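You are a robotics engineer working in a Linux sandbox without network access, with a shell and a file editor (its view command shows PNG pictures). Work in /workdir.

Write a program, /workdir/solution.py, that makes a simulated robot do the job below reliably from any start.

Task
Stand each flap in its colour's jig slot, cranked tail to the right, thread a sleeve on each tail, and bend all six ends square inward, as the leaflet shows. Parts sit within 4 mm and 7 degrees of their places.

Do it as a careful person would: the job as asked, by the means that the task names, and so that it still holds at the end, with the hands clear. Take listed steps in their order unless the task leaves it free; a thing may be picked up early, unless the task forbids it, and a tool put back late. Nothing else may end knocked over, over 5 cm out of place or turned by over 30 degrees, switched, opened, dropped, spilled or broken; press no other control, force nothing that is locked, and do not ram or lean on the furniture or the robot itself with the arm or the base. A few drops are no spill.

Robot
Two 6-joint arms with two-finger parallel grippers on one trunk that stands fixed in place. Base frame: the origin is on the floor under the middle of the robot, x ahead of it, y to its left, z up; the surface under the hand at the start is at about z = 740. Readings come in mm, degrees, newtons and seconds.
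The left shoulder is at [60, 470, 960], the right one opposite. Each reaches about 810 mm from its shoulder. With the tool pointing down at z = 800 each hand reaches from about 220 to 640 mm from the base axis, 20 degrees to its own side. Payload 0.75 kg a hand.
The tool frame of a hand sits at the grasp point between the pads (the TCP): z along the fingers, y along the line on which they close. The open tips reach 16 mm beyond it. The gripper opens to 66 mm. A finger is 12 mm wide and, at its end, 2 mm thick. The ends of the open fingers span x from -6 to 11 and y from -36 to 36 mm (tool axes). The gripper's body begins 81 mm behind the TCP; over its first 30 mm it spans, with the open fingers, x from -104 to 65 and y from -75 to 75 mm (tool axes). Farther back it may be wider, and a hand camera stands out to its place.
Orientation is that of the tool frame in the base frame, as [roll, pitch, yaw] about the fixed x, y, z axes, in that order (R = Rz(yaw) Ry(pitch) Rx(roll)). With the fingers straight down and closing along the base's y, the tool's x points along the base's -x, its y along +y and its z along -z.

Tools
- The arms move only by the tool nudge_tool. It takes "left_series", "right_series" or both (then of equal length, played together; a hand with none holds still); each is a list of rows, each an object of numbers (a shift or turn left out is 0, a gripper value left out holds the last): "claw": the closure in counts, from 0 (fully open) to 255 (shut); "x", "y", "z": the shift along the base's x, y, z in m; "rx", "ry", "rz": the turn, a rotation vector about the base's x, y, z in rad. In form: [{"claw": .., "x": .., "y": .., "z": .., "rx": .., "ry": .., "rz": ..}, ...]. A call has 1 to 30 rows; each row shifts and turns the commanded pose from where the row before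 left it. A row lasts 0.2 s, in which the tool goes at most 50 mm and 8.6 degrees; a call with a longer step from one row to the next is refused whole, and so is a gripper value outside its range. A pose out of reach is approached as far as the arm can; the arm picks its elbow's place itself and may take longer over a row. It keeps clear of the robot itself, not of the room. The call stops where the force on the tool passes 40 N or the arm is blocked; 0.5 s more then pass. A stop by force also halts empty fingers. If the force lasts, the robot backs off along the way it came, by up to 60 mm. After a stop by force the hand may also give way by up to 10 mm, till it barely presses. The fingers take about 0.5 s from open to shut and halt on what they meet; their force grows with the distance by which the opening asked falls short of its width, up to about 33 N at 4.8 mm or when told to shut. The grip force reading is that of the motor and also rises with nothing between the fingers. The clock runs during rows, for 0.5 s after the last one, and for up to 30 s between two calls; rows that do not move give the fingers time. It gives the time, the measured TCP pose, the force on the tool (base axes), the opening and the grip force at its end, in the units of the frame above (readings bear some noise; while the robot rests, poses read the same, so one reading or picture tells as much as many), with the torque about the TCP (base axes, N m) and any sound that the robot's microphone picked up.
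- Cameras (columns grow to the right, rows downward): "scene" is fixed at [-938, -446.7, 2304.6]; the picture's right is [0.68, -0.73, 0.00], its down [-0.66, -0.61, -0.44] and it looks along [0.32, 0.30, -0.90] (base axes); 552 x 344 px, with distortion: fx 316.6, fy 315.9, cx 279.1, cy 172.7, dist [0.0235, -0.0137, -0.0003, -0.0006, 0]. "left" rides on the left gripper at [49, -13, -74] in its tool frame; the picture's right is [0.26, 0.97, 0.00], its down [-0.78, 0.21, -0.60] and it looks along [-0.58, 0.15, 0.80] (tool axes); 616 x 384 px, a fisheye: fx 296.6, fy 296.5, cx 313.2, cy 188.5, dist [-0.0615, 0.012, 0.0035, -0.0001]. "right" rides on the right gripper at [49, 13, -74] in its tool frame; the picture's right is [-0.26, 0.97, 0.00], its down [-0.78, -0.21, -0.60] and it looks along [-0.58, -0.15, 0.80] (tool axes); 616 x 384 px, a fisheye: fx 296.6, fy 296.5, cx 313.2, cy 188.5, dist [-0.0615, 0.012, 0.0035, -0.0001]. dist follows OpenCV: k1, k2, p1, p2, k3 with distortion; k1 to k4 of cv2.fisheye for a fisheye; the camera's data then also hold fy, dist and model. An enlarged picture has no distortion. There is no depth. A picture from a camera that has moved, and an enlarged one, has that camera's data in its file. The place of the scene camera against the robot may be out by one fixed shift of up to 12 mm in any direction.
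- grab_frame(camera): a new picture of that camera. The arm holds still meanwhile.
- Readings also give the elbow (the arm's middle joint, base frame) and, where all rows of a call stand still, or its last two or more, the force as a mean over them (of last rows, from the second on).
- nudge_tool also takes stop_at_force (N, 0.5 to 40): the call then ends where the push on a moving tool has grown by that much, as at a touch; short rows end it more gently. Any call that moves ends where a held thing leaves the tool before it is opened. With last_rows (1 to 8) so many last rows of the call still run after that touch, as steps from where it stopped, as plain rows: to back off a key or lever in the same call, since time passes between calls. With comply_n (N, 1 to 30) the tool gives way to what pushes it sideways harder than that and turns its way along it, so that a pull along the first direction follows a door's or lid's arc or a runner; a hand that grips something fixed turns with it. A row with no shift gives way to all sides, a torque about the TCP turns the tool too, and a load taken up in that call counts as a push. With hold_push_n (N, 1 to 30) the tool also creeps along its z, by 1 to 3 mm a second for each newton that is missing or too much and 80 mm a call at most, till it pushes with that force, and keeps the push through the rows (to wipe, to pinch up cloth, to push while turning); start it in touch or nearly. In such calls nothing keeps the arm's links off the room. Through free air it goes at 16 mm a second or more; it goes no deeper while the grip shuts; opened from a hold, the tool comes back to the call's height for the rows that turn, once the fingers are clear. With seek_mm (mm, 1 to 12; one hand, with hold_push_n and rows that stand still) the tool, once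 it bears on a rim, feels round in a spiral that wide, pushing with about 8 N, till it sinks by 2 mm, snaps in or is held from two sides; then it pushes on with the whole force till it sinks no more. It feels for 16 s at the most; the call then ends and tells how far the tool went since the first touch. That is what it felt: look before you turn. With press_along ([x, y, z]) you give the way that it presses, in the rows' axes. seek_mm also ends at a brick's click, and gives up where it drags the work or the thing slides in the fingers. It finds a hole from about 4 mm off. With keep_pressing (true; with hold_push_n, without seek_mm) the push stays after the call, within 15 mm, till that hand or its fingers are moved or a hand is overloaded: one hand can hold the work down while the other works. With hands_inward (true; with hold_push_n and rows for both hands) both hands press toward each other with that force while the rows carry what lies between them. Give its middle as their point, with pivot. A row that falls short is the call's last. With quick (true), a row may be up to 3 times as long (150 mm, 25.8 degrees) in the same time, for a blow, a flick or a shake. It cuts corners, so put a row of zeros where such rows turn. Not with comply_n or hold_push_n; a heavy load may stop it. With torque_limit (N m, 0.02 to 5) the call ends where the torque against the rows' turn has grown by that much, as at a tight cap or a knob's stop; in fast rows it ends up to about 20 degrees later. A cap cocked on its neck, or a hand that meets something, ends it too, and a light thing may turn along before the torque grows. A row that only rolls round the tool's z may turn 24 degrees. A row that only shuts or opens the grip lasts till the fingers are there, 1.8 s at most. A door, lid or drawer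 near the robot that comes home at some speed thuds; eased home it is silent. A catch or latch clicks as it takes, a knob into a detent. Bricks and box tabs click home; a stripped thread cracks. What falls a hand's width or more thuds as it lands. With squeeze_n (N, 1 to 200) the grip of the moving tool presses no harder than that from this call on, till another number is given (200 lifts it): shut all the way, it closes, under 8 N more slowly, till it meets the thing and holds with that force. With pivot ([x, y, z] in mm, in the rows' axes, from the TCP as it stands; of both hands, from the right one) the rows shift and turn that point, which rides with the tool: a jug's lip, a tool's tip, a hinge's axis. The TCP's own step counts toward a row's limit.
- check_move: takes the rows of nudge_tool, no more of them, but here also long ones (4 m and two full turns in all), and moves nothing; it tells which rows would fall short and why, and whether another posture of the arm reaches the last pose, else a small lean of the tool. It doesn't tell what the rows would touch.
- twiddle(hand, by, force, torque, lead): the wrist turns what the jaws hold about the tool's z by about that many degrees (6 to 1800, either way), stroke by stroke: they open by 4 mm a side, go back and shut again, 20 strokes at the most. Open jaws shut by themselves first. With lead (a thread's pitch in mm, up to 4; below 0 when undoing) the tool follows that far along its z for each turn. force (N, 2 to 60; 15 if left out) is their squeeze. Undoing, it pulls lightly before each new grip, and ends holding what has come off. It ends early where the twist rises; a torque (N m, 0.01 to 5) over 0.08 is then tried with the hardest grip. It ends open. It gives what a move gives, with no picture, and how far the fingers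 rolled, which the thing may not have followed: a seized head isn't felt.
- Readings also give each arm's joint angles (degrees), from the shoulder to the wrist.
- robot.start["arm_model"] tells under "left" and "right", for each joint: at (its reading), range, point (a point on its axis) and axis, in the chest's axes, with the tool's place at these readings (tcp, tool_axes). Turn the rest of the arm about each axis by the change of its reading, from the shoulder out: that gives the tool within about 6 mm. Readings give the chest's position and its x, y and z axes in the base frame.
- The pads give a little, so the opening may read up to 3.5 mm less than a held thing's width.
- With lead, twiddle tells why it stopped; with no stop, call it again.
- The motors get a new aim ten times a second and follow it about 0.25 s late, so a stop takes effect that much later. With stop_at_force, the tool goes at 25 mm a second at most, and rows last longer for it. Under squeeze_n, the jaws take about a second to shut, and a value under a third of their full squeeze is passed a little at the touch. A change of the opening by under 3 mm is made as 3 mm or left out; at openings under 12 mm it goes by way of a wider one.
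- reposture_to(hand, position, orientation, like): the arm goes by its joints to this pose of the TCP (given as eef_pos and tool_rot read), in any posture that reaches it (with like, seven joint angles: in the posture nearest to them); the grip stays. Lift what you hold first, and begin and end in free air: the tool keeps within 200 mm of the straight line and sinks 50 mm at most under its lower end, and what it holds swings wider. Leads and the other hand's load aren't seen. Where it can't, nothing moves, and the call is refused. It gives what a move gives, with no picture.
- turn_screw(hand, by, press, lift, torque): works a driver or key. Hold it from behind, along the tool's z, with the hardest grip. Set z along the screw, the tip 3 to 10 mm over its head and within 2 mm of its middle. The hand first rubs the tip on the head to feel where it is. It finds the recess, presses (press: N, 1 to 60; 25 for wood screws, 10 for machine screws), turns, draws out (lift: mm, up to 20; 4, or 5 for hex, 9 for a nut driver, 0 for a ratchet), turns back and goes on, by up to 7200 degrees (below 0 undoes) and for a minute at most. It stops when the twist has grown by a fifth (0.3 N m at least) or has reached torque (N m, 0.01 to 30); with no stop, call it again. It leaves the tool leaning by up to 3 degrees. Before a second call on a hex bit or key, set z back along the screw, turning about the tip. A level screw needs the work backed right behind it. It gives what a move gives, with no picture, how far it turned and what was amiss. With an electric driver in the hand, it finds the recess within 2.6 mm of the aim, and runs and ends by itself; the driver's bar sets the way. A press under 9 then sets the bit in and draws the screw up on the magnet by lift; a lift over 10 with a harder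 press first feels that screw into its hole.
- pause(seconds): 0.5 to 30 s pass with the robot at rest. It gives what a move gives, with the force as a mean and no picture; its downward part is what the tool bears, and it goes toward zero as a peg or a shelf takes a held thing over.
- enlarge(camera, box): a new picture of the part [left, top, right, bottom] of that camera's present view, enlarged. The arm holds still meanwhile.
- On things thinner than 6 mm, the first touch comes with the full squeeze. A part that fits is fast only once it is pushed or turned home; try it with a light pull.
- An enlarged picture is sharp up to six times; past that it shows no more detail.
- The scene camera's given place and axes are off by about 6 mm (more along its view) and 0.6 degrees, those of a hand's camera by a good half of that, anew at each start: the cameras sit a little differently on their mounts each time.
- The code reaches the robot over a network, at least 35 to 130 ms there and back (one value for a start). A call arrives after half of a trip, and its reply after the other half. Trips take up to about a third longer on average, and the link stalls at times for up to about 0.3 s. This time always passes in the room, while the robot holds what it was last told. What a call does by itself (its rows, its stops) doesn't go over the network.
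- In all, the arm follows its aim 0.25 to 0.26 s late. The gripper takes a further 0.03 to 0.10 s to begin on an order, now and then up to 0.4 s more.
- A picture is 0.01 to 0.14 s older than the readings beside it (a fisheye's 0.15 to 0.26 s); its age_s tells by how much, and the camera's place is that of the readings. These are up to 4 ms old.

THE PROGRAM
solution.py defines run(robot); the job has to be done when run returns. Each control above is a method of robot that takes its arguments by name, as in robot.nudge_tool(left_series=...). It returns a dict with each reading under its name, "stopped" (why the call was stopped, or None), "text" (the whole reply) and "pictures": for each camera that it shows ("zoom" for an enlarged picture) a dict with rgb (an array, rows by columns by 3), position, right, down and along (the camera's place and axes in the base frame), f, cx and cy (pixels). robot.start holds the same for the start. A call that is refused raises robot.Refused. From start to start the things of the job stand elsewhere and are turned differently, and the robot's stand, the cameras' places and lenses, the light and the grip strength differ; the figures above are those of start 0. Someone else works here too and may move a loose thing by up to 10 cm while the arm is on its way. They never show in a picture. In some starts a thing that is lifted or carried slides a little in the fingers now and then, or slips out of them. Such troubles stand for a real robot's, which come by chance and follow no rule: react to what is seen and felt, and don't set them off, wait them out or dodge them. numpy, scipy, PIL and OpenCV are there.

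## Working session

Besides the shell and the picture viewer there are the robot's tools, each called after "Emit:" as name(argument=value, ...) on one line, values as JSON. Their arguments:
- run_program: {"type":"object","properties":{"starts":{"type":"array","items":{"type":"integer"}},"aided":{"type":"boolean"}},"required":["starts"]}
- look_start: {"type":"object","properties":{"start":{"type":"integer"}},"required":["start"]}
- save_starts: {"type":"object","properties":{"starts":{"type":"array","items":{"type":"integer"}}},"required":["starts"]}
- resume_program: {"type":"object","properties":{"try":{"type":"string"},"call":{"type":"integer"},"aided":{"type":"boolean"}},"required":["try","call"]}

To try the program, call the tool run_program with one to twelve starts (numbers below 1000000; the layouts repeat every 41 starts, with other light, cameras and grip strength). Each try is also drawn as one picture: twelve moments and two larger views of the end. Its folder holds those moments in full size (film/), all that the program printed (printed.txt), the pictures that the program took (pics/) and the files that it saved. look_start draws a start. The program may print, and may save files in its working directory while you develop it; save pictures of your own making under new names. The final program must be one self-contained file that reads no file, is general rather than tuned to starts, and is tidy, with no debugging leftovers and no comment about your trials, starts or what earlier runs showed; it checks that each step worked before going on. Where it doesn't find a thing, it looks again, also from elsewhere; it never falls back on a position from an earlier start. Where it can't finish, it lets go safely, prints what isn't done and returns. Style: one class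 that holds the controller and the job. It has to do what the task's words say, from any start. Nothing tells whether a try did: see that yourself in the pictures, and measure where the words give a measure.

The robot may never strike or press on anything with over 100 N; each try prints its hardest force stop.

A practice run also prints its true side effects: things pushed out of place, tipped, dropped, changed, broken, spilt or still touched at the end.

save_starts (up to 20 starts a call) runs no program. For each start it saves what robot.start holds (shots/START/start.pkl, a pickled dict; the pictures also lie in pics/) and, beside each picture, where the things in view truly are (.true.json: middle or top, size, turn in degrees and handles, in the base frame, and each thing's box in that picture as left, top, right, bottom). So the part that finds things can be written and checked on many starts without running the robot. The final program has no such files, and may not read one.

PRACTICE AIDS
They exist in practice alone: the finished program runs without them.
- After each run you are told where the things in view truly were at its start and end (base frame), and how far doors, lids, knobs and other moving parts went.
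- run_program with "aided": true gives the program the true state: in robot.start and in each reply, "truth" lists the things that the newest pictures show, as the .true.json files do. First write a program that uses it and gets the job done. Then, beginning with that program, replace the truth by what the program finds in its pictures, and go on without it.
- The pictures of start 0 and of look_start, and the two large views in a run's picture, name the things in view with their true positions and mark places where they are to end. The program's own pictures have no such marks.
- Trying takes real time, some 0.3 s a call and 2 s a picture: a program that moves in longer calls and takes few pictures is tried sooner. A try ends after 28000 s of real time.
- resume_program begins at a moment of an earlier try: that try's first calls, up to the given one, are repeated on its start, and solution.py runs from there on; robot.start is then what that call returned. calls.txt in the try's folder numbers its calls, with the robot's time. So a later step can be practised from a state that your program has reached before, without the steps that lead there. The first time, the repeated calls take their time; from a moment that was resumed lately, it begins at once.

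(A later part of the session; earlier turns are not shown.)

```bash
cd /workdir && sed -n 480,930p job.py
```

```text
OVERBEND = [5 * DEG, 4 * DEG]
OVERHEAD = 205
ASIDES = 0, 8, -8, 16, -16, 0
PARKED = {'left': pointing((330, 330, 1050), 0, 10), 'right': pointing((330, -330, 1050), 0, 10)}
WRIST_DOWN, WRIST_UP = np.radians([30, 10, 100, 0, 70, 0]), np.radians([30, 0, 120, 0, -60, 0])
RIGHT_TOUR = [((0, 100, 10), 35, 30, 380), ((0, 0, 10), 85, 35, 380), ((0, -130, 10), 40, 15, 320),
              ((0, -200, 0), -20, 15, 340)]
LEFT_TOUR = [((-20, 230, 0), -40, 30, 430), ((-10, 130, 10), -80, 35, 450), ((-30, 300, 0), -55, 25, 380),
             ((-30, 300, 0), -10, 25, 380), ((-30, 325, 50), -30, 35, 330)]
SEARCH = [STRIP, *np.array([(-110, -400, -12), (60, -400, -12), (-110, -200, -12), (90, -200, -12),
                            (-110, -30, -12), (90, -30, -12), (-110, 130, -12), (90, 130, -12)])]
HANDOVER = shift(400, 0, 950) @ turn('z', -90)

IN_RACK = spread(1.7, 1, 1, 2 * DEG, 1 * DEG, 1 * DEG)
IN_SLOT = spread(2, 1, 2, 2 * DEG, 1.5 * DEG, 1 * DEG)
LEANING = about((0, 0, 10), spread(1, 0.5, 0.3, 2 * DEG, 0.3 * DEG, 0.5 * DEG))
ON_CRANK = spread(1, 1, 2, 5 * DEG, 5 * DEG, 0.1 * DEG)
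DRIFT = spread([0.5] * 3, [0.3 * DEG] * 3)


class Trouble(Exception):
    """A step did not work."""


def need(condition, trouble):
    if not condition:
        raise Trouble(trouble)


class FlapJob:
    """Drives the two arms by what their cameras see.

    The readings miss the true hands by degrees, so a Kalman filter keeps the work frame's pose and, for
    each arm, joint offsets, give under gravity, a fixed error of the hand and an error that holds only
    near the present posture. Every picture of the jig, racks or strip corrects it.
    """

    def __init__(self, robot):
        self.robot, self.reading = robot, robot.start
        self.left, self.right = self.new_arm('left', 6), self.new_arm('right', 30)
        self.work, self.state, self.cov, self.aside = shift(), np.zeros(54), np.zeros((54, 54)), 0
        self.flaps = [SimpleNamespace(rack=pose, pose=pose, slot=None, bends=np.zeros(2),
                                      carried=False, offered=False, askew=False)
                      for pose in (rack @ turn('x', -3) for rack in RACKS)]

    # ------------------------------------------------------------ kinematics

    def new_arm(self, name, first):
        start, model = self.robot.start, self.robot.start['arm_model'][name]
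        chest, lens = np.array(start['chest position']), start['pictures'][name]
        axes = Rotation.from_matrix(np.c_[lens['right'], lens['down'], lens['along']]).as_matrix()
        limits = np.radians(model['range'])[JOINTS]
        limits[2, 0] = 28 * DEG
        return SimpleNamespace(
            name=name, errors=slice(first, first + 24), local=slice(first + 18, first + 24), lens=lens,
            at=np.radians(model['at'])[JOINTS], limits=limits,
            points=np.array(model['point'])[JOINTS] + chest, axes=unit(np.array(model['axis'])[JOINTS]),
            home=frame(model['tcp'] + chest, Rotation.from_matrix(np.transpose(model['tool_axes'])).as_matrix()),
            mount=inv(self.read_pose(name) @ TIP) @ frame(lens['position'], axes),
            command=None, held=None, looked=np.zeros(6), bias=np.zeros((2, 6)))

    def read_pose(self, name):
        return frame(self.reading[name + '_eef_pos']) @ turn('xyz', self.reading[name + '_tool_rot'])

    def width(self, arm):
        return self.reading[arm.name + '_gripper_width']

    @staticmethod
    def chain(arm, q):
        """The TCP's pose and the joints' axes and points by the maker's model, in the base frame."""
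        T, axes, points = np.eye(4), np.empty((6, 3)), np.empty((6, 3))
        for i, (axis, point) in enumerate(zip(arm.axes, arm.points)):
            axes[i], points[i] = T[:3, :3] @ axis, carry(T, point)
            R = cv2.Rodrigues(axis * (q[i] - arm.at[i]))[0]
            T = T @ frame(point - R @ point, R)
        return T @ arm.home, axes, points

    def loads(self, arm, q):
        """The torques of the arm's own weight on its joints, in N m."""
        tcp, axes, points = self.chain(arm, q)
        centres = np.vstack([(points[:5] + points[1:]) / 2, points[5] + tcp[:3, :3] @ (-10, 0, -10)])
        weights = np.triu(np.tile(MASSES * 9.81e-3, (6, 1)))
        moments = weights @ centres - weights.sum(1)[:, None] * points
        return axes[:, 1] * moments[:, 0] - axes[:, 0] * moments[:, 1]

    def solve(self, arm, forward, goal, q):
        """The joint angles near q at which forward(q) is the goal in the base frame, or None."""
        for _ in range(60):
            now, (_, axes, points) = forward(q), self.chain(arm, q)
            error = np.r_[goal[:3, 3] - now[:3, 3], 200 * unscrew(goal @ inv(now))[3:]]
            if norm(error) < 0.01:
                return q
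            jacobian = np.vstack([np.cross(axes, now[:3, 3] - points).T, 200 * axes.T])
            change = np.linalg.solve(jacobian.T @ jacobian + np.eye(6), jacobian.T @ error)
            q = q + change * min(1, 0.3 / np.abs(change).max())
        return None

    def joints(self, arm):
        """The joint angles as read, refined by the finer reading of the pose."""
        q = np.radians(self.reading[arm.name + '_joint angles'])[JOINTS]
        tcp, axes, points = self.chain(arm, q)
        read = self.read_pose(arm.name)
        jacobian = np.vstack([np.cross(axes, tcp[:3, 3] - points).T, 100 * axes.T])
        error = np.r_[read[:3, 3] - tcp[:3, 3], 100 * unscrew(read @ inv(tcp))[3:]]
        return q + np.linalg.solve(jacobian.T @ jacobian + 50 ** 2 * np.eye(6), jacobian.T @ error)

    def work_frame(self, state=None):
        return self.work @ screw((self.state if state is None else state)[:6])

    def hand(self, arm, q=None, state=None):
        """Where the hand truly is in the work frame."""
        q, state = self.joints(arm) if q is None else q, self.state if state is None else state
        offset, give, fixed, local = state[arm.errors].reshape(4, 6)
        tcp = self.chain(arm, q + offset + give * self.loads(arm, q))[0]
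        return inv(self.work_frame(state)) @ tcp @ TIP @ screw(fixed + local)

    def joints_for(self, arm, goal, q=None):
        """The readings at which the hand is at a goal in the work frame, or None if it is out of reach."""
        work = self.work_frame()
        q = self.solve(arm, lambda q: work @ self.hand(arm, q), work @ goal, self.joints(arm) if q is None else q)
        return q if q is not None and self.slack(arm, q) > 1.5 * DEG else None

    @staticmethod
    def slack(arm, q):
        """How far a posture is from the nearest joint limit and from a stretched wrist."""
        return min((q - arm.limits[:, 0]).min(), (arm.limits[:, 1] - q).min(), abs(q[4]) - 8 * DEG)

    # ------------------------------------------------------------ moving

    def call(self, tool, **arguments):
        try:
            reply = getattr(self.robot, tool)(**arguments)
        except self.robot.Refused as refusal:
            raise Trouble(f'the robot refused a move: {refusal}')
        if 't' in reply:
            self.reading = reply
        return reply

    def drive(self, arm, tool, **arguments):
        """Call a tool that moves an arm or its fingers; after a stop the commanded pose is not known."""
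        stopped = self.call(tool, **arguments)['stopped']
        if stopped:
            arm.command = None
            raise Trouble(f'the {arm.name} arm was stopped: {stopped}')

    def reposture(self, arm, q):
        """Go by the joints to a posture in free air; this also makes the commanded pose known."""
        aim = q - SAG * self.loads(arm, q)
        tcp = self.chain(arm, aim)[0]
        angles = Rotation.from_matrix(tcp[:3, :3]).as_euler('xyz', degrees=True)
        arm.command = None
        self.drive(arm, 'reposture_to', hand=arm.name, position=tcp[:3, 3].tolist(), orientation=angles.tolist(),
                   like=np.insert(aim / DEG, 2, 0).tolist())
        arm.command = aim

    def play(self, arm, aims):
        """Send the motors through a list of aims, a row for each."""
        rows, last = [], self.chain(arm, arm.command)[0]
        for aim in aims:
            tcp = self.chain(arm, aim)[0]
            step, rotation = tcp[:3, 3] - last[:3, 3], unscrew(tcp @ inv(last))[3:]
            parts = int(max(norm(step) / 48, norm(rotation) / (8.4 * DEG))) + 1
            row = np.r_[step / 1000, rotation] / parts
            rows += [dict(zip(('x', 'y', 'z', 'rx', 'ry', 'rz'), row.tolist()))] * parts
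            last = tcp
        arm.command = None
        for i in range(0, len(rows), 30):
            self.drive(arm, 'nudge_tool', **{arm.name + '_series': rows[i:i + 30]})
        arm.command = aims[-1]

    def follow(self, arm, path):
        """Move through joint readings, leading each joint by its sag and friction, and rest unstrained."""
        if arm.command is None:
            self.reposture(arm, self.joints(arm))
        aims, last, way = [], self.joints(arm), np.zeros(6)
        for q in path:
            moves = np.abs(q - last) > 0.1 * DEG
            way, last = np.where(moves, np.sign(q - last), way), np.where(moves, q, last)
            loads = self.loads(arm, q)
            rest = q - SAG * loads - arm.bias.mean(0)
            aims.append(rest + way * (FRICTION + LOAD_FRICTION * np.abs(loads) + (arm.bias[0] - arm.bias[1]) / 2))
        self.play(arm, aims + [aims[-1], aims[-1], rest])
        self.landed(arm, path[-1], way)

    def landed(self, arm, q, way):
        """Check where a move has ended, and learn from its miss."""
        miss = self.joints(arm) - q
        if np.abs(miss).max() > 4 * DEG:
            arm.command = None
            raise Trouble(f'the {arm.name} arm did not get where it was sent')
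        arm.bias += 0.25 * np.clip(miss, -0.4 * DEG, 0.4 * DEG) * np.array([way < 0, way > 0])

    def plan(self, arm, goals, pace, q):
        """The readings along straight lines from q through goals, at most pace mm apart; None if out of reach."""
        path, now = [], self.hand(arm, q)
        for goal in goals:
            step, rotation = goal[:3, 3] - now[:3, 3], unscrew(goal @ inv(now))[3:]
            count = int(max(norm(step), 270 * norm(rotation)) * 1.3 / pace) + 1
            for t in np.arange(1, count + 1) / count:
                t -= 0.3 * np.sin(2 * np.pi * t) / (2 * np.pi)
                q = self.joints_for(arm, frame(now[:3, 3] + t * step, cv2.Rodrigues(t * rotation)[0] @ now[:3, :3]), q)
                if q is None:
                    return None
                path.append(q)
            now = goal
        return path

    def move(self, arm, *goals, pace=30):
        """Move the hand in straight lines through goals in the work frame."""
        path = self.plan(arm, goals, pace, self.joints(arm))
        need(path, f'a place is out of reach of the {arm.name} arm')
        self.follow(arm, path)

    def settle(self, arm, goal, pace):
        """Move to a goal, and once more if friction has held the hand back."""
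        self.move(arm, goal, pace=pace)
        if norm(self.hand(arm)[:3, 3] - goal[:3, 3]) > 2.5:
            self.move(arm, goal, pace=pace)

    def travel(self, arm, *choices):
        """Go to the first of some poses that is well in reach, by way of a height that clears the flaps."""
        for margin in (8 * DEG, 0):
            for goal in choices:
                ways = [shift(z=OVERHEAD - pose[2, 3]) @ pose for pose in (self.hand(arm), goal)
                        if pose[2, 3] < OVERHEAD - 5]
                path = self.plan(arm, ways + [goal], 42, self.joints(arm))
                if path and self.slack(arm, path[-1]) > margin:
                    return self.follow(arm, path)
        raise Trouble(f'a place is out of reach of the {arm.name} arm')

    def flip_wrist(self, arm, goal, posture):
        """Rise, and go to a goal with the wrist bent the other way."""
        hand = self.hand(arm)
        if hand[2, 3] < 265:
            self.move(arm, shift(z=270 - hand[2, 3]) @ hand)
        q = self.joints_for(arm, goal, posture)
        need(q is not None, f'a place is out of reach of the {arm.name} arm')
        self.reposture(arm, q)

    def park(self, arm):
        if self.joints(arm)[4] < 0:
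            self.flip_wrist(arm, self.from_base(PARKED[arm.name]), WRIST_DOWN)
        else:
            self.travel(arm, self.from_base(PARKED[arm.name]))

    def swing(self, arm, point, target):
        """The readings at which a point of the hand is on a target if only the shoulder and the wrist move."""
        def spot(q):
            return carry(self.hand(arm, q), point)
        q, steps = self.joints(arm), np.eye(6)[[1, 3, 4]]
        for _ in range(3):
            q = q + np.linalg.solve(slopes(spot, q, steps), target - spot(q)) @ steps
        return q

    def take_aim(self, arm, point, target, within):
        """Set the wrist so that the shoulder alone will swing a point of the hand down onto a target."""
        for _ in range(10):
            now, q = self.joints(arm), self.swing(arm, point, target)
            now[1], q[1] = q[1], now[1]
            if norm((carry(self.hand(arm, now), point) - target)[:2]) < within:
                return
            self.follow(arm, [q])

    def dip(self, arm, point, height):
        """Lower a point of the hand to a height by the shoulder alone, so that the other joints keep their aim."""
        def level(q):
            return carry(self.hand(arm, q), point)[2:]
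        q, step = self.joints(arm), np.eye(6)[1]
        change = (height - level(q)[0]) / slopes(level, q, [step])[0, 0] * step
        self.follow(arm, [q + part * change for part in (0.35, 0.7, 1)])

    def grip(self, arm, width):
        arm.held = None
        self.drive(arm, 'nudge_tool', **{arm.name + '_series': [{'claw': int(round(255 * (1 - width / 66)))}] * 3})
        return self.width(arm)

    def holds(self, arm):
        return arm.held is not None and self.width(arm) > 0.25

    # ------------------------------------------------------------ seeing

    def camera(self, arm):
        return self.hand(arm) @ arm.mount

    def picture(self, arm, ray, half):
        """An enlarged square picture round a ray in the camera's axes, with the gripper masked."""
        lens, angle = arm.lens, np.arctan2(norm(ray[:2]), ray[2])
        bent = angle * np.polyval([*lens['dist'][::-1], 1], angle ** 2) * unit(ray[:2])
        middle = np.array([lens['cx'], lens['cy']]) + lens['f'] * bent
        u, v = np.clip(np.rint(middle), half, np.array(lens['rgb'].shape[1::-1]) - half).astype(int).tolist()
        zoom = self.call('enlarge', camera=arm.name, box=[u - half, v - half, u + half, v + half])['pictures']['zoom']
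        pic = SimpleNamespace(rgb=zoom['rgb'], tones=tones(zoom['rgb']), camera=self.camera(arm),
                              f=zoom['f'], centre=np.array([zoom['cx'], zoom['cy']]))
        free = np.pad(np.ones(np.subtract(pic.rgb.shape[:2], 8), np.float32), 4)
        for side in (1, -1):
            corners = np.vstack([finger_corners(self.width(arm), side, back) for back in (0, 72)])
            hull = cv2.convexHull(np.rint(pixels(pic, carry(inv(arm.mount), corners))).astype(np.int32))
            cv2.fillConvexPoly(free, hull, 0)
            cv2.polylines(free, [hull], True, 0, 8)
        v, u = np.indices(free.shape) - pic.centre[::-1, None, None]
        body = np.array([0.14, 0, 1]) @ arm.mount[:3, :3]
        pic.free = free * (body[0] * u + body[1] * v + body[2] * pic.f > 0)
        return pic

    def picture_of(self, arm, point, half):
        return self.picture(arm, carry(inv(self.camera(arm)), point), half)

    def span(self, arm, point, radius):
        """Half the size in pixels of a picture that shows everything within a radius of a point."""
        return int(np.clip(arm.lens['f'] * radius / norm(self.camera(arm)[:3, 3] - point), 45, 190))

    def calibrate_mount(self, arm):
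        """Find the camera's place on the hand from the outline of the fingers."""
        self.travel(arm, self.from_base(PARKED[arm.name]) @ turn('x', self.aside))
        mount, cov = arm.mount, spread([3] * 3, [0.3 * DEG] * 3)
        for width, half in ((66, 170), (30, 100)):
            self.grip(arm, width)
            pic = self.picture(arm, carry(inv(mount), (-3, 0, -5)), half)
            pic.free[4:-4, 4:-4] = 1
            outline = finger_outline(self.width(arm))
            found = fit(pic, lambda x: placed(inv(mount @ screw(x)), outline), cov, draws=20, enough=0.95)
            need(found.share > 0.6, f'the {arm.name} fingers cannot be made out')
            mount, cov = mount @ screw(found.x), found.cov + spread([0.2] * 3, [0.02 * DEG] * 3)
        arm.mount = mount
        self.grip(arm, 66)

    def solids(self, but=None):
        """What may hide an outline: the fixed things, the flaps' meshes and a sleeve in the right hand."""
        solids, arm = SOLIDS + [(flap.pose, *MESH) for flap in self.flaps if flap is not but], self.right
        if self.holds(arm) and self.width(arm) > SLEEVE_RADIUS:
            solids.append((self.hand(arm) @ arm.held, (-4, -4, -SLEEVE_HALF), (4, 4, SLEEVE_HALF)))
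        return solids

    def fit_furniture(self, arm, pic, draws=0, doubt=0.0):
        """Fit the fixed things to a picture; the result has the filter's state as it would be after that.

        With doubt, that part of what the filter has learnt about the arm is taken back first.
        """
        q, state, cov = self.joints(arm), self.state.copy(), self.cov.copy()
        memory = 0.95 * np.exp(-norm(q - arm.looked) / (25 * DEG))
        state[arm.local] *= memory
        cov[arm.local] *= memory
        cov[:, arm.local] *= memory
        cov[arm.local, arm.local] += (1 - memory ** 2) * LOCAL_ERROR
        cov[arm.errors, arm.errors] += doubt * ARM_ERROR
        camera = self.hand(arm, q, state) @ arm.mount
        jacobian = slopes(lambda s: unscrew(inv(camera) @ self.hand(arm, q, s) @ arm.mount), state, np.eye(len(state)))
        expected = jacobian @ cov @ jacobian.T
        outline = FURNITURE[in_sight(camera[:3, 3], FURNITURE, self.solids())]
        found = fit(pic, lambda x: placed(inv(camera @ screw(x)), outline), expected, draws=draws)
        gain = cov @ jacobian.T @ inv(expected)
        state += gain @ found.x
        for _ in range(2):
            state += gain @ unscrew(inv(self.hand(arm, q, state) @ arm.mount) @ camera @ screw(found.x))
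        found.state, found.state_cov = state, cov - gain @ (expected - found.cov) @ gain.T
        return found

    def orient(self, arm, point, half=120):
        """Look toward a point and correct the filter by the fixed things in view; tell if they were seen."""
        pic = self.picture_of(arm, point, half)
        for doubt, share, count in ((0, 0.58, 60), (0.3, 0.7, 150)):
            found = self.fit_furniture(arm, pic, 30, doubt)
            if found.share > share and found.count >= count:
                self.state, self.cov, arm.looked = found.state, found.state_cov, self.joints(arm)
                return True
        return False

    def see_flap(self, arm, flap, point, half, cov, bend=0.5, guesses=()):
        """Look round a point of a flap and correct its pose and bends; give the fit, or None if it isn't seen."""
        pic = self.picture_of(arm, carry(flap.pose, point), half)
        found = fit_flap(pic, flap, self.solids(but=flap), cov, spread(np.ones(2) * bend * DEG), guesses)
        if found:
            flap.pose, flap.bends, found.pic = found.pose, found.bends, pic
        return found

    def see_sleeve(self, arm, pose, cov, half):
        """The true pose of a sleeve that is near a pose, or None if it isn't seen."""
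        found = fit_sleeve(self.picture_of(arm, pose[:3, 3], half), pose, cov)
        return found.pose if found.good else None

    def viewpoint(self, arm, point, heading, tilt, distance):
        """The hand's pose from which its camera sees a point clear of the fingers; it differs at each attempt."""
        pose = pointing(point, heading + self.aside, tilt)
        return pose @ frame(-arm.mount[:3, 3] - distance * unit(np.array([-0.27, 0, 1])))

    def find_jig(self):
        """Find the work frame, and start the filter from it."""
        arm = self.right
        self.state, self.cov = np.zeros(54), block_diag(WORK_ERROR, ARM_ERROR, ARM_ERROR)
        for place in ((390, -250, 1090), (440, -160, 1100), (350, -350, 1100), (400, -60, 1100)):
            self.work = shift()
            self.move(arm, pointing(place, 0, 12))
            pic, tried = self.picture(arm, np.array([0, 0, 1.0]), 190), []
            outline = FURNITURE[in_sight(np.array([-200, 0, 400]), FURNITURE, SOLIDS)][::4]
            poses = [shift(z=770) @ turn('z', yaw) for yaw in range(-24, 25, 4)]
            for self.work in likely_poses(pic, self.camera(arm), lambda pose: outline, poses,
                                          np.arange(320, 700, 6.0), np.arange(-520, 160, 6.0), 2, 4):
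                tried.append((self.fit_furniture(arm, pic), self.work))
            self.work = max(tried, key=lambda pair: pair[0].merit)[1]
            found = self.fit_furniture(arm, pic, 30)
            if found.share > 0.68 and found.count > 300:
                self.state, self.cov, arm.looked = found.state, found.state_cov, self.joints(arm)
                return
        raise Trouble('the jig is not to be seen')

    def from_base(self, pose):
        return inv(self.work_frame()) @ pose

    def outward(self, arm, point):
        """The heading in the work frame from an arm's shoulder to a point."""
        way = point - carry(inv(self.work_frame()), arm.points[1])
        return np.arctan2(way[1], way[0]) / DEG

    def tour(self, arm, views):
        """Calibrate an arm by looking at the fixed things from several sides."""
        good = 0
        for point, heading, tilt, distance in views:
            goal = self.viewpoint(arm, point, heading, tilt, distance)
            if self.joints_for(arm, goal) is not None:
                self.move(arm, goal)
                good += self.orient(arm, point, 150)
        if good < 2:
            raise Trouble(f'the {arm.name} camera cannot make out the jig and racks')

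    def label_colours(self):
        arm, point = self.right, np.array([-28, 0, 0])
        self.move(arm, self.viewpoint(arm, point, 0, 15, 380))
        self.orient(arm, point, 150)
        pic = self.picture_of(arm, point, 150)
        return np.array([colour(pic, carry(slot, line((-20, -28, -4), (20, -28, -4))[:, :3])) for slot in SLOTS])

    def flap_colour(self, flap):
        arm = self.left
        for heading in (None, -45, -15):
            if heading is not None:
                self.travel(arm, self.viewpoint(arm, carry(flap.pose, (0, 0, 70)), heading, 35, 320))
                self.orient(arm, flap.pose[:3, 3], 130)
            found = self.see_flap(arm, flap, (0, 0, 80), 85, IN_RACK)
            if found:
                return colour(found.pic, carry(flap.pose, line((-35, 0, 76.5), (35, 0, 76.5), step=1)[:, :3]))
        raise Trouble('a flap is not to be seen in its rack')

    def prepare(self):
        """Calibrate the cameras and the arms, and give each flap the slot of its colour."""
        for arm in (self.left, self.right):
            self.calibrate_mount(arm)
        self.find_jig()
        self.tour(self.right, RIGHT_TOUR)
        labels = self.label_colours()
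        self.park(self.right)
        self.tour(self.left, LEFT_TOUR)
```

```bash
cd /workdir && sed -n 930,1400p job.py
```

```text
        self.tour(self.left, LEFT_TOUR)
        meshes = np.array([self.flap_colour(flap) for flap in self.flaps])
        unlike = norm((labels - labels.mean(0))[:, None] - (meshes - meshes.mean(0)), axis=-1) ** 2
        self.flaps = [self.flaps[i] for i in linear_sum_assignment(unlike)[1]]
        for flap, slot in zip(self.flaps, SLOTS):
            flap.slot = slot

    # ------------------------------------------------------------ standing the flaps in their slots

    def pick_flap(self, flap):
        """Take a flap out of its rack with the left hand."""
        arm, middle, flap.pose = self.left, (0, 0, 70), flap.rack
        self.grip(arm, 66)
        self.travel(arm, self.viewpoint(arm, carry(flap.pose, middle), -30, 35, 300))
        self.orient(arm, carry(flap.pose, middle), 130)
        found = self.see_flap(arm, flap, middle, 90, IN_RACK, guesses=swung((0, 0, 10), 5, 25))
        need(found, 'a flap is not to be seen in its rack')
        self.grip(arm, 34)
        self.move(arm, upright(flap.pose) @ LEFT_GRIP @ shift(z=-80))
        self.orient(arm, flap.pose[:3, 3], 150)
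        need(self.see_flap(arm, flap, middle, 120, found.cov + 2 * DRIFT), 'a flap is not where it was')
        self.settle(arm, upright(flap.pose) @ LEFT_GRIP, 15)
        need(self.grip(arm, 0) > 0.25, 'the left fingers missed a flap')
        arm.held = pinched(inv(self.hand(arm)) @ flap.pose)
        self.move(arm, shift(z=45) @ self.hand(arm), pace=12)
        need(self.holds(arm), 'a flap slipped out of the left fingers')
        self.move(arm, shift(-95, 0, OVERHEAD + 20 - self.hand(arm)[2, 3]) @ self.hand(arm))

    def hand_over(self, flap):
        """Pass a flap from the left hand to the right one."""
        left, arm, middle = self.left, self.right, (0, 0, 75)
        self.travel(left, self.from_base(HANDOVER) @ LEFT_GRIP)
        need(self.holds(left), 'a flap slipped out of the left fingers')
        flap.pose = self.hand(left) @ left.held
        self.grip(arm, 66)
        self.travel(arm, self.viewpoint(arm, carry(flap.pose, middle), 55, 50, 250))
        cov = about(LEFT_GRIP[:3, 3], spread([4] * 3, 2 * DEG, 4 * DEG, 2 * DEG))
        found = self.see_flap(arm, flap, middle, 115, cov, guesses=swung(LEFT_GRIP[:3, 3], 8, 64))
        need(found, 'the flap in the left hand is not to be seen')
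        left.held = pinched(inv(self.hand(left)) @ flap.pose)
        tail_up = np.clip(np.arcsin(flap.pose[2, 0]) / DEG, 0, 13)
        grip = RIGHT_GRIP @ turn('y', -tail_up)
        self.grip(arm, 40)
        self.move(arm, flap.pose @ grip @ shift(z=-70))
        found = self.see_flap(arm, flap, middle, 170, found.cov + 4 * DRIFT)
        need(found, 'the flap in the left hand is not to be seen')
        self.settle(arm, flap.pose @ grip, 15)
        self.see_flap(arm, flap, (30, 0, 50), 190, found.cov + 2 * DRIFT)
        need(self.grip(arm, 0) > 0.25, 'the right fingers missed a flap')
        arm.held = pinched(inv(self.hand(arm)) @ flap.pose)
        self.grip(left, 40)
        self.move(left, self.hand(left) @ shift(z=-70), self.from_base(PARKED['left']))

    def face_slot(self, slot):
        """Bring the left camera to where it sees the face of a flap in or over a slot."""
        arm, point = self.left, carry(slot, (0, 0, 90))
        self.grip(arm, 66)
        views = (-45, 320), (-50, 380), (-55, 440), (-60, 500), (-63, 560), (-66, 620)
        self.travel(arm, *[self.viewpoint(arm, point, heading, 50, distance) for heading, distance in views])
        need(self.orient(arm, carry(slot, (0, 0, 10)), self.span(arm, point, 140)), 'the jig is not to be seen')

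    def watch_held_flap(self, flap):
        """Find with the left camera how a flap sits in the right fingers, whose own camera sees it edge on.

        Give the height of its foot over the bottom of its slot.
        """
        arm, point = self.right, carry(inv(self.right.held), (0, 0, 0))
        need(self.holds(arm), 'a flap slipped out of the right fingers')
        flap.pose = self.hand(arm) @ arm.held
        cov = about(point, spread(4, 0.7, 4, 0.7 * DEG, 4 * DEG, 0.7 * DEG))
        half = self.span(self.left, flap.pose[:3, 3], 100)
        need(self.see_flap(self.left, flap, (0, 0, 75), half, cov, guesses=swung(point, 8, 64)),
             'the flap in the right hand is not to be seen')
        slid = unscrew(inv(arm.held) @ inv(self.hand(arm)) @ flap.pose) * (1, 0, 1, 0, 1, 0)
        arm.held = arm.held @ screw(slid)
        return flap.pose[2, 3] - flap.slot[2, 3]

    def see_held_flap(self, flap, doubt):
        """Find the jig and the plane of the flap in the right hand afresh."""
        arm = self.right
        flap.pose = self.hand(arm) @ arm.held
        self.orient(arm, carry(flap.slot, (0, 0, SLOT_DEPTH)), 130)
        flap.pose = self.hand(arm) @ arm.held
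        cov = about(RIGHT_GRIP[:3, 3], spread(0.2, 0.6 * doubt, 0.2, doubt * DEG, 0.2 * DEG, doubt * DEG))
        if self.see_flap(arm, flap, (20, 0, 25), 130, cov):
            arm.held = inv(self.hand(arm)) @ flap.pose

    def insert_flap(self, flap):
        """Lower the flap in the right hand into its slot, and let go once it is seen to be down.

        The mesh has a square corner under the leg, so that goes in first, well clear of the slot's end.
        """
        arm, slot, flap.carried = self.right, flap.slot, True
        if self.hand(arm)[2, 3] > OVERHEAD:
            self.move(arm, shift(-70, 0, 170) @ slot @ inv(arm.held))
        self.move(arm, shift(z=65) @ slot @ TIPPED @ inv(arm.held))
        self.orient(arm, carry(slot, (0, 0, SLOT_DEPTH)), 130)
        self.face_slot(slot)
        self.watch_held_flap(flap)
        self.see_held_flap(flap, 1)
        for _ in range(6):
            self.move(arm, shift(z=SLOT_DEPTH + 9) @ slot @ TIPPED @ inv(arm.held), pace=10)
            self.see_held_flap(flap, 0.3)
            foot, mouth = arm.held[:3, 3], carry(slot, TIPPED[:3, 3] + (0, 0, SLOT_DEPTH - 0.5))
            self.take_aim(arm, foot, mouth, 0.7)
            self.dip(arm, foot, mouth[2] - 8)
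            self.see_held_flap(flap, 0.3)
            if self.watch_held_flap(flap) < SLOT_DEPTH - 4:
                self.move(arm, shift(z=16) @ slot @ TIPPED @ inv(arm.held), slot @ inv(arm.held), pace=8)
                self.watch_held_flap(flap)
                if self.seated(flap, 5, 3):
                    break
        else:
            raise Trouble('a flap does not go into its slot')
        self.grip(arm, 30)
        self.move(arm, self.hand(arm) @ shift(z=-70))

    def regrip_flap(self, flap):
        """Take a flap that stands askew in its slot with the right hand again."""
        arm, grip = self.right, upright(flap.pose) @ RIGHT_GRIP
        self.grip(arm, 30)
        self.travel(arm, grip @ shift(z=-70))
        self.orient(arm, carry(flap.slot, (0, 0, SLOT_DEPTH)), 130)
        self.settle(arm, grip, 15)
        need(self.grip(arm, 0) > 0.25, 'the right fingers missed a flap')
        arm.held = pinched(inv(self.hand(arm)) @ flap.pose)
        self.move(arm, shift(z=45) @ self.hand(arm), pace=12)

    def in_slot(self, flap):
        """Whether the left camera finds a flap in its slot, however it sits there."""
        flap.pose = self.seat(flap)
        half = self.span(self.left, flap.pose[:3, 3], 90)
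        return self.see_flap(self.left, flap, (0, 0, 85), half, IN_SLOT, 2, swung((0, 0, 20), 5, 30)) is not None

    @staticmethod
    def seated(flap, distance=2.7, degrees=1.7):
        """Whether a flap is down in its slot and level, whichever way it leans in the slot's play."""
        error = unscrew(inv(flap.slot) @ upright(flap.pose))
        return norm(error[:3]) < distance and abs(error[4]) < degrees * DEG

    @staticmethod
    def seat(flap):
        """The pose of a flap that is down in its slot and level, leaning as it does now."""
        error = unscrew(inv(flap.slot @ shift(z=10)) @ flap.pose @ shift(z=10))
        play = np.array([1, 0, 0, 3 * DEG, 0, 0])
        return flap.slot @ shift(z=10) @ screw(np.clip(error, -play, play)) @ shift(z=-10)

    def stand_flap(self, flap):
        """Bring a flap into its slot from wherever it is: in its rack, in a hand or askew in the slot."""
        if not self.holds(self.left) and not self.holds(self.right):
            if flap.carried:
                self.park(self.right)
                self.face_slot(flap.slot)
            if not flap.carried or not self.in_slot(flap):
                self.pick_flap(flap)
            elif self.seated(flap):
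                return
            else:
                self.regrip_flap(flap)
        if not self.holds(self.right):
            self.hand_over(flap)
        self.insert_flap(flap)
        need(self.in_slot(flap) and self.seated(flap), 'a flap does not sit in its slot')

    # ------------------------------------------------------------ threading the sleeves

    def sleeve_near(self, place):
        """The pose of a sleeve that stands or lies round a place in view, the one farthest to the left; or None."""
        pic, grid = self.picture_of(self.right, place, 100), np.arange(-110, 110.0)
        eye = pic.camera[:3, 3]
        for spot in pixels(pic, carry(inv(pic.camera), FURNITURE[in_sight(eye, FURNITURE, SOLIDS), :3])):
            cv2.circle(pic.free, np.rint(np.clip(spot, -99, 9999)).astype(int).tolist(), 5, 0, -1)
        for rests in (SLEEVE_RESTS[:1], SLEEVE_RESTS[1:]):
            poses = likely_poses(pic, pic.camera, lambda pose: sleeve_outline(carry(inv(pose), eye))[::2],
                                 [frame(place) @ rest for rest in rests], grid, grid, 1, 6)
            poses = [resting(pose, eye) for pose in poses]
            fits = [fit_sleeve(pic, pose, on_ground(pose, 1.5)) for pose in poses
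                    if in_sight(eye, placed(pose, SLEEVE_END), self.solids()).any()]
            for pose in sorted((found.pose for found in fits if found.share > 0.38), key=lambda pose: -pose[1, 3]):
                sleeve = self.see_sleeve(self.right, pose, on_ground(pose, 1.5), 40)
                if sleeve is not None:
                    return sleeve
        return None

    def find_sleeve(self):
        """The pose of a free sleeve; if none is on the strip, the board is searched."""
        arm = self.right
        self.grip(arm, 66)
        for place in SEARCH:
            view = self.viewpoint(arm, place, self.outward(arm, place) + 30, 15, 330)
            if self.joints_for(arm, view) is not None:
                self.travel(arm, view)
                self.orient(arm, place, 150)
                sleeve = self.sleeve_near(place)
                if sleeve is not None:
                    return sleeve
        raise Trouble('no sleeve is to be seen')

    def is_clear(self, hand):
        """Whether the gripper at a pose keeps off the flaps, the fixed things and the robot's platform."""
        things = np.vstack([FURNITURE, placed(self.from_base(shift()), PLATFORM_EDGE)]
                           + [placed(flap.pose, flap_outline(flap.bends)) for flap in self.flaps])
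        x, y, z = carry(inv(hand), things[:, :3]).T
        back = np.minimum(-z, 97)
        return not np.any((back > 0) & (np.abs(y) < 20 + 0.6 * back) & (x > -7 - 1.05 * back) & (x < 7 + 0.7 * back))

    def choose_grip(self, sleeve):
        """The hand's pose, in a sleeve's frame, at which it has room to take the sleeve."""
        arm, place = self.right, sleeve[:3, 3]
        if stands(sleeve):
            grips = [pointing(place + (0, 0, 3.5), self.outward(arm, place) + side, 30) @ shift(0.5, 0, 4)
                     for side in (70, 35, 0, -35, -70, 105)]
        else:
            heading = np.arctan2(sleeve[1, 2], sleeve[0, 2]) / DEG
            grips = [pointing(place, heading + half, tilt) @ shift(z=1) for tilt in (-35, -28) for half in (0, 180)]
        for margin in (8 * DEG, 0):
            for grip in grips:
                path = self.is_clear(grip) and self.plan(arm, [grip @ shift(z=-110), grip], 42, self.joints(arm))
                if path and min(self.slack(arm, q) for q in path) > margin:
                    return inv(sleeve) @ grip
        raise Trouble('a sleeve lies where the hand cannot take it')

    def pick_sleeve(self, sleeve):
        """Take a sleeve with the right hand."""
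        arm, grip = self.right, self.choose_grip(sleeve)
        self.grip(arm, 30)
        for go, back, doubt in ((self.travel, 110, 4), (self.move, 30, 1.5)):
            go(arm, sleeve @ grip @ shift(z=-back))
            self.orient(arm, sleeve[:3, 3], 140)
            sleeve = self.see_sleeve(arm, sleeve, on_ground(sleeve, doubt), 45)
            need(sleeve is not None, 'a sleeve is not where it was')
        self.settle(arm, sleeve @ grip, 10)
        held = inv(self.hand(arm)) @ sleeve
        need(6 < self.grip(arm, 0) < 10, 'the fingers missed a sleeve')
        arm.held = shift(y=-held[1, 3]) @ held @ turn('x', 0 if held[2, 2] < 0 else 180)
        self.move(arm, shift(z=40) @ self.hand(arm))

    def stand_sleeve(self):
        """Set a sleeve that sits across the fingers upright on the board."""
        arm, place = self.right, SPARE_PLACE + (0, 0, SLEEVE_HALF + 1.5)
        goals = [pointing(place, self.outward(arm, place) + side, 47) @ frame(-arm.held[:3, 3])
                 for side in (70, -70, 45, -45)]
        self.travel(arm, *[shift(z=60) @ goal for goal in goals if self.is_clear(goal)])
        self.orient(arm, STRIP, 190)
        self.settle(arm, frame(place - carry(self.hand(arm), arm.held[:3, 3])) @ self.hand(arm), 10)
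        self.grip(arm, 30)
        self.move(arm, shift(z=40) @ self.hand(arm) @ shift(z=-20), pace=15)

    def fetch_sleeve(self):
        """Get a sleeve into the right hand, so nearly along the fingers that the camera will look down on the tail."""
        for _ in range(3):
            if not self.holds(self.right):
                self.pick_sleeve(self.find_sleeve())
            if stands(self.right.held):
                return
            self.stand_sleeve()
        raise Trouble('a sleeve does not stay upright')

    def see_held_sleeve(self):
        """Find how the sleeve sits in the fingers, in which it may have turned."""
        arm = self.right
        need(self.holds(arm), 'a sleeve slipped out of the fingers')
        cov = along(arm.held, spread(1.5, 0.5, 1.5, 2.5 * DEG, 4 * DEG, 1.5 * DEG))
        pic, fits = self.picture_of(arm, carry(self.hand(arm), arm.held[:3, 3]), 36), []
        for angle in (0, -12, 12, -24, 24, -36, 36):
            held = frame(arm.held[:3, 3]) @ turn('y', angle) @ frame(R=arm.held[:3, :3])
            fits.append(fit_sleeve(pic, self.hand(arm) @ held, cov))
            if fits[-1].share > 0.64:
                break
        need(best_of(fits).good, 'the sleeve in the hand is not to be seen')
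        arm.held = inv(self.hand(arm)) @ best_of(fits).pose

    def over_tail(self, flap, height, side):
        """The hand's pose at which its sleeve is in line with a flap's tail, with its foot at a height over the tip."""
        line_up = flap.pose @ end_pose(TAIL, flap.bends[TAIL]) @ shift(z=END_LENGTH + SLEEVE_HALF + height)
        way = (line_up @ inv(self.right.held))[:3, 2]
        heading = self.outward(self.right, line_up[:3, 3]) + side - np.arctan2(way[1], way[0]) / DEG
        return line_up @ turn('z', heading) @ inv(self.right.held)

    def see_tail(self, flap, half):
        """Find the jig and a flap afresh; give the tip of its tail."""
        self.orient(self.right, carry(flap.slot, (20, 0, SLOT_DEPTH)), 130)
        need(self.see_flap(self.right, flap, (35, 0, 115), half, LEANING, guesses=swung((0, 0, 10), 2, 6)),
             'a tail is not to be seen')
        return carry(flap.pose @ end_pose(TAIL, flap.bends[TAIL]), (0, 0, END_LENGTH))

    def has_sleeve(self, flap):
        """Whether a sleeve rests on a flap's crank; it is looked for from several sides."""
        arm, seat = self.right, flap.pose @ SLEEVE_SEAT
        self.grip(arm, 66)
        for side in (0, -25, 25):
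            self.travel(arm, self.viewpoint(arm, seat[:3, 3], self.outward(arm, seat[:3, 3]) + side, 35, 185))
            self.see_tail(flap, 90)
            if self.see_sleeve(arm, flap.pose @ SLEEVE_SEAT, ON_CRANK, 36) is not None:
                return True
        return False

    def choose_side(self, flap):
        """How far off the arm's own plane the hand must come to a tail to leave its joints room."""
        def merit(side):
            path = self.plan(self.right, [self.over_tail(flap, height, side) for height in (25, -40)], 200, WRIST_DOWN)
            slack = min(self.slack(self.right, q) for q in path[-2:]) / DEG if path else -np.inf
            return min(slack, 15) - 0.1 * abs(side - 2 * self.aside)
        return max((0, -15, 15, -30, 30), key=merit)

    def thread_sleeve(self, flap):
        arm, flap.pose = self.right, self.seat(flap)
        if flap.offered and not self.holds(arm) and self.has_sleeve(flap):
            return
        self.fetch_sleeve()
        self.see_held_sleeve()
        side, flap.offered = self.choose_side(flap), True
        self.travel(arm, self.over_tail(flap, 25, side) @ shift(z=-60))
        self.see_tail(flap, 95)
        self.see_held_sleeve()
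        for _ in range(10):
            self.move(arm, self.over_tail(flap, 7, side), pace=15)
            tip = self.see_tail(flap, 80)
            self.see_held_sleeve()
            foot = carry(arm.held, (0, 0, -SLEEVE_HALF))
            self.take_aim(arm, foot, tip, 0.45)
            self.dip(arm, foot, tip[2] - 7)
            tip = self.see_tail(flap, 80)
            self.see_held_sleeve()
            inside = carry(inv(self.hand(arm) @ arm.held), tip)
            if inside[2] > 3 - SLEEVE_HALF and norm(inside[:2]) < 3:
                break
            self.move(arm, shift(z=tip[2] + 7 - carry(self.hand(arm), foot)[2]) @ self.hand(arm), pace=15)
        else:
            raise Trouble('a sleeve does not go onto its tail')
        self.move(arm, self.over_tail(flap, -40, side), pace=10)
        self.grip(arm, 30)
        self.move(arm, shift(z=30) @ self.hand(arm) @ shift(z=-40))
        self.see_tail(flap, 90)
        need(self.see_sleeve(arm, flap.pose @ SLEEVE_SEAT, ON_CRANK, 36) is not None, 'a sleeve is not on its tail')

    # ------------------------------------------------------------ bending the ends

    def choose_pliers(self, flap, end):
        """The hand's pose on an end, as square to it as leaves the joints room for the whole bend."""
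        def merit(pliers):
            q, slack = WRIST_UP, 9 * DEG
            for bend, back in ((0, STAND_OFF), (0, shift()), (45, shift()), (95, shift()), (90, STAND_OFF)):
                q = self.joints_for(self.right, flap.pose @ end_pose(end, bend * DEG) @ pliers @ back, q)
                if q is None:
                    return -np.inf
                slack = min(slack, self.slack(self.right, q))
            return slack - 0.2 * norm(unscrew(inv(PLIERS[0]) @ pliers)[3:])
        return max(PLIERS, key=merit)

    def is_square(self, flap, end):
        """Look at an end; tell whether it is bent square and the flap is still down in its slot."""
        oriented = flap.bends[end] > 45 * DEG and self.orient(self.right, carry(flap.slot, (0, 0, SLOT_DEPTH)), 150)
        need(self.see_flap(self.right, flap, (0, 0, 115), 150, LEANING + about((0, 0, 120), 9 * DRIFT),
                           np.where(np.arange(2) == end, 4, 1), swung((0, 0, 10), 3, 12)), 'an end is not to be seen')
        flap.askew = oriented and not self.seated(flap)
        return abs(flap.bends[end] - 90 * DEG) < 3 * DEG and not flap.askew

    def pinch_end(self, on_end, pliers):
        """Shut the fingers on an end; give the hand's pose on it as they then hold it."""
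        arm = self.right
        for deeper in (0, -2, 2):
            self.grip(arm, 20)
            self.settle(arm, on_end @ pliers @ shift(z=deeper), 12)
            if self.grip(arm, 0) > 0.25:
                hold = frame(carry(inv(on_end), self.hand(arm)[:3, 3]), pliers[:3, :3])
                return hold @ shift(y=carry(inv(hold), pliers[:3, 3])[1])
        raise Trouble('the fingers missed an end')

    def bend_end(self, flap, end):
        """Turn an end about its bending point, a little too far for its spring, until it is seen to be square."""
        arm, pliers = self.right, self.choose_pliers(flap, end)
        view = pliers @ STAND_OFF @ shift(z=-abs(self.aside))
        if self.joints(arm)[4] > 0:
            self.flip_wrist(arm, SLOTS[1] @ pointing((-40, -65, 265), 90, 90), WRIST_UP)
        self.grip(arm, 50)
        self.travel(arm, flap.pose @ end_pose(end, 0) @ view)
        for _ in range(6):
            self.move(arm, flap.pose @ end_pose(end, flap.bends[end]) @ view)
            if self.is_square(flap, end):
                return
            start = flap.bends[end]
            finish = 90 * DEG + np.clip(90 * DEG - start, -OVERBEND[end], OVERBEND[end])
            hold = self.pinch_end(flap.pose @ end_pose(end, start), pliers)
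            drop = unscrew(inv(flap.pose) @ shift(z=-1.5) @ (self.seat(flap) if flap.askew else flap.pose))
            parts = np.linspace(0, 1, int(abs(finish - start) / (5 * DEG)) + 3)[1:]
            self.move(arm, *[flap.pose @ screw(t * drop) @ end_pose(end, start + t * (finish - start)) @ hold
                             for t in parts])
            flap.pose, flap.bends[end] = self.seat(flap), 90 * DEG
            self.grip(arm, 12)
            self.move(arm, self.hand(arm) @ shift(z=-25), pace=12)
            self.grip(arm, 50)
        raise Trouble('an end does not come square')

    # ------------------------------------------------------------ the job

    def withdraw(self, arm):
        """Take a hand out of the work: straight up with what it holds, else backward with open fingers."""
        if self.hand(arm)[2, 3] > OVERHEAD + 60:
            return
        stopped = arm.command is None
        if stopped:
            arm.command = self.joints(arm) - SAG * self.loads(arm, self.joints(arm))
        if self.holds(arm):
            self.move(arm, shift(z=60) @ self.hand(arm), pace=15)
        else:
            self.grip(arm, max(self.width(arm), 20))
            self.move(arm, self.hand(arm) @ shift(z=-45), pace=15)
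        if stopped:
            arm.command = None

    def attempt(self, step, *arguments):
        """Do a step; after trouble, get the hands out of the way and take it up again, looking from elsewhere."""
        for self.aside in ASIDES:
            try:
                return step(*arguments)
            except Trouble as trouble:
                last = trouble
            for arm in (self.right, self.left):
                with suppress(Trouble):
                    self.withdraw(arm)
        raise last

    def let_go(self, arm):
        """Set down what a hand holds on the free part of the board, and take the hand away."""
        if self.holds(arm):
            now = carry(self.hand(arm), arm.held[:3, 3])
            places = sorted((np.array([x, y, SLEEVE_HALF - 12]) for x in (-120, 90) for y in range(-380, 400, 40)),
                            key=lambda place: norm(place - now))
            self.travel(arm, *filter(self.is_clear, [frame(place - now) @ self.hand(arm) for place in places]))
            self.grip(arm, 30)
        self.park(arm)

    def steps(self):
        """What there is to do, in order: words for it, a method and its arguments."""
        flaps = list(zip(('left', 'middle', 'right'), self.flaps))
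        return ([(f'stand the {name} flap', self.stand_flap, flap) for name, flap in flaps]
                + [('take the left hand away', self.park, self.left)]
                + [(f'thread a sleeve on the {name} flap', self.thread_sleeve, flap) for name, flap in flaps]
                + [(f'bend the tail of the {name} flap', self.bend_end, flap, TAIL) for name, flap in flaps]
                + [(f'bend the leg of the {name} flap', self.bend_end, flap, LEG) for name, flap in flaps]
                + [(f'check the {name} flap', self.bend_end, flap, TAIL) for name, flap in reversed(flaps)]
                + [('take the right hand away', self.park, self.right)])

    def run(self):
        done = 0
        try:
            self.attempt(self.prepare)
            for _, step, *arguments in self.steps():
                self.attempt(step, *arguments)
                done += 1
            print('All three flaps are stood, sleeved and bent.')
        except Trouble as trouble:
            for arm in (self.left, self.right):
                with suppress(Trouble):
                    self.let_go(arm)
            undone = '; '.join(words for words, *_ in self.steps()[done:])
            print(f'Stopped because {trouble}. Not done: {undone}.')


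def run(robot):
    FlapJob(robot).run()
```

Emit:
resume_program(try="039_start27340", call=41)

```text
start 27340: the program ran to its end; ended at 743 s after 619 calls; force stops 0; side effects: none; picture: runs/040_start27340/film.png
truly, at the start (base frame, mm): green leaf flap middle [435.0, -12.0, 820.0], turned 0.0 degrees; barrel sleeve middle [430.0, -610.0, 775.0], turned -90.0 degrees; white leaf flap middle [435.0, -77.0, 820.0], turned 0.0 degrees; barrel sleeve middle [430.0, -670.0, 775.0], turned -90.0 degrees; black leaf flap middle [435.0, 53.0, 820.0], turned 0.0 degrees; barrel sleeve middle [430.0, -730.0, 775.0], turned -90.0 degrees; white flap leg end middle [390.0, -75.0, 880.0], turned to 0.0 degrees (shut -110.0, open 110.0); black flap leg end middle [390.0, 55.0, 880.0], turned to -0.0 degrees (shut -110.0, open 110.0); green flap leg end middle [390.0, -10.0, 880.0], turned to -0.0 degrees (shut -110.0, open 110.0); flap jig middle [460.0, -340.0, 781.0], turned -90.0 degrees; flap work board middle [430.0, -340.0, 760.0], turned -90.0 degrees
truly, at the end (base frame, mm): green leaf flap middle [561.0, -253.0, 759.0], turned -156.0 degrees; barrel sleeve middle [430.0, -610.0, 775.0], turned -90.0 degrees; white leaf flap middle [435.0, -77.0, 820.0], turned 0.0 degrees; barrel sleeve middle [430.0, -670.0, 775.0], turned -90.0 degrees; black leaf flap middle [435.0, 53.0, 820.0], turned 0.0 degrees; barrel sleeve middle [430.0, -730.0, 775.0], turned -90.0 degrees; flap jig middle [460.0, -340.0, 781.0], turned -90.0 degrees; white flap leg end middle [390.0, -74.0, 880.0], turned to 0.0 degrees (shut -110.0, open 110.0); flap work board middle [430.0, -340.0, 760.0], turned -90.0 degrees; black flap leg end middle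 [390.0, 56.0, 880.0], turned to 0.0 degrees (shut -110.0, open 110.0); white flap tail end middle [480.0, -73.0, 898.0], turned to -0.0 degrees (shut -110.0, open 110.0); black flap tail end middle [480.0, 57.0, 898.0], turned to -0.0 degrees (shut -110.0, open 110.0)
truly, parts that move: white flap leg end turns from -110 (shut) to 110 (open) degrees: 0 at the start, 0 to 0 on the way, 0 at the end; black flap leg end turns from -110 (shut) to 110 (open) degrees: -0 at the start, -0 to -0 on the way, 0 at the end; green flap leg end turns from -110 (shut) to 110 (open) degrees: -0 at the start, -0 to -0 on the way, -0 at the end; black flap tail end turns from -110 (shut) to 110 (open) degrees: 0 at the start, 0 to 0 on the way, -0 at the end; green flap tail end turns from -110 (shut) to 110 (open) degrees: 0 at the start, 0 to 0 on the way, 0 at the end; white flap tail end turns from -110 (shut) to 110 (open) degrees: -0 at the start, -0 to -0 on the way, -0 at the end
.6 20.5] end [-2.9  7.5  6.8] corner [-43.1   0.5  25.4]
(-2, 0, 0, 0) 12 2.8 -5 JAM [ 0.8 -0.7 20.7] end [-3.1  6.9  7.2] corner [-43.1   0.3  25.1]
(-2, 0, 0, 0) 13 4.5 -8 ok  [ 2.5 -0.6 23.1] end [-0.2 -0.4 -0. ] corner [-42.3  -0.2  12.5]
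(-2, 0, 3, 0) 16 2.8 -5 JAM [ 2.1 -0.5 25.9] end [-4.2  9.4  6.5] corner [-44.4   0.3  27. ]
(-2, 0, 3, 0) 12 2.8 -5 JAM [ 0.3 -1.  24. ] end [-2.3  9.2  4.8] corner [-43.1   0.8  25.6]
(-2, 0, 3, 0) 13 4.5 -8 ok  [ 2.5 -0.6 25.9] end [-0.6  2.9 -0.1] corner [-42.6   0.3  15.8]
(-3.5, 0, 0, 0) 16 2.8 -5 JAM [ 0.2 -0.6 22.5] end [-3.9  8.7  6.7] corner [-44.1   1.4  26.5]
(-3.5, 0, 0, 0) 12 2.8 -5 JAM [-1.1 -0.6 21.1] end [-4.7  8.   8.1] corner [-44.5   0.9  26.8]
(-3.5, 0, 0, 0) 13 4.5 -8 JAM [ 0.5 -0.7 22.7] end [-4.   8.2  7.2] corner [-44.1   1.4  26.3]
(2, 0, 0, 0) 16 2.8 -5 ok  [ 4.4 -0.8 21.8] end [0.5 0.7 0.2] corner [-41.4  -0.2  13.8]
(2, 0, 0, 0) 12 2.8 -5 ok  [ 4.7 -0.3 24.5] end [ 0.5  0.3 -0.1] corner [-41.5  -1.   13.2]
(2, 0, 0, 0) 13 4.5 -8 ok  [ 6.7 -0.8 22.2] end [ 0.5 -0.   0.3] corner [-41.5  -0.3  13.2]
(3.5, 0, 0, 0) 16 2.8 -5 ok  [ 6.3 -0.1 23.4] end [ 0.9  0.1 -0. ] corner [-41.1  -0.7  13.1]
(3.5, 0, 0, 0) 12 2.8 -5 ok  [ 7.  -0.1 21.8] end [ 1.  -0.2  0.3] corner [-40.9  -0.3  13.1]
(3.5, 0, 0, 0) 13 4.5 -8 ok  [ 7.5 -0.8 20.5] end [ 0.8 -0.   0.3] corner [-41.1  -0.6  13.2]
(0, -1.5, 0, 0) 16 2.8 -5 ok  [ 2.6 -0.4 22.4] end [ 1.5 -0.4 -0.2] corner [-40.6   0.1  12.4]
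(0, -1.5, 0, 0) 12 2.8 -5 JAM [ 2.6 -0.8 27. ] end [ 2.6 27.  -5.2] corner [-40.4   0.1  36.1]
(0, -1.5, 0, 0) 13 4.5 -8 ok  [ 4.3 -0.7 23.8] end [0.9 0.4 0.3] corner [-41.   -0.3  13.6]
(0, 1.5, 0, 0) 16 2.8 -5 ok  [ 2.6 -0.5 20.3] end [ 0.5 -0.2 -0.1] corner [-41.5  -0.3  12.7]
(0, 1.5, 0, 0) 12 2.8 -5 ok  [ 3.4 -0.5 20.3] end [ 0.2 -0.2  0.1] corner [-41.8   0.8  12.8]
(0, 1.5, 0, 0) 13 4.5 -8 ok  [ 4.9 -0.7 22. ] end [ 0.2 -0.1 -0.2] corner [-41.8   0.7  12.8]
(0, 0, 0, 3) 16 2.8 -5 ok  [ 3.2 -0.7 21.5] end [-1.7  2.6  0.5] corner [-43.5  -1.8  16. ]
(0, 0, 0, 3) 12 2.8 -5 ok  [ 4.8 -0.5 22.7] end [-1.3  0.6  0.1] corner [-43.2  -1.4  13.7]
(0, 0, 0, 3) 13 4.5 -8 ok  [ 5.3 -0.6 21.4] end [-0.9  0.3  0.1] corner [-42.8  -1.9  13.4]
(0, 0, 0, -3) 16 2.8 -5 JAM [ 3.7  0.3 26.1] end [ 3.7 26.1 -4.8] corner [-39.1   3.1  35.5]
(0, 0, 0, -3) 12 2.8 -5 JAM [ 3.1  0.  26.4] end [ 3.1 26.4 -5.5] corner [-39.9   3.   35.3]
(0, 0, 0, -3) 13 4.5 -8 JAM [ 3.5 -0.3 26.2] end [ 3.5 26.2 -7.7] corner [-39.8   2.5  33.5]
FAILED stood0 done
```

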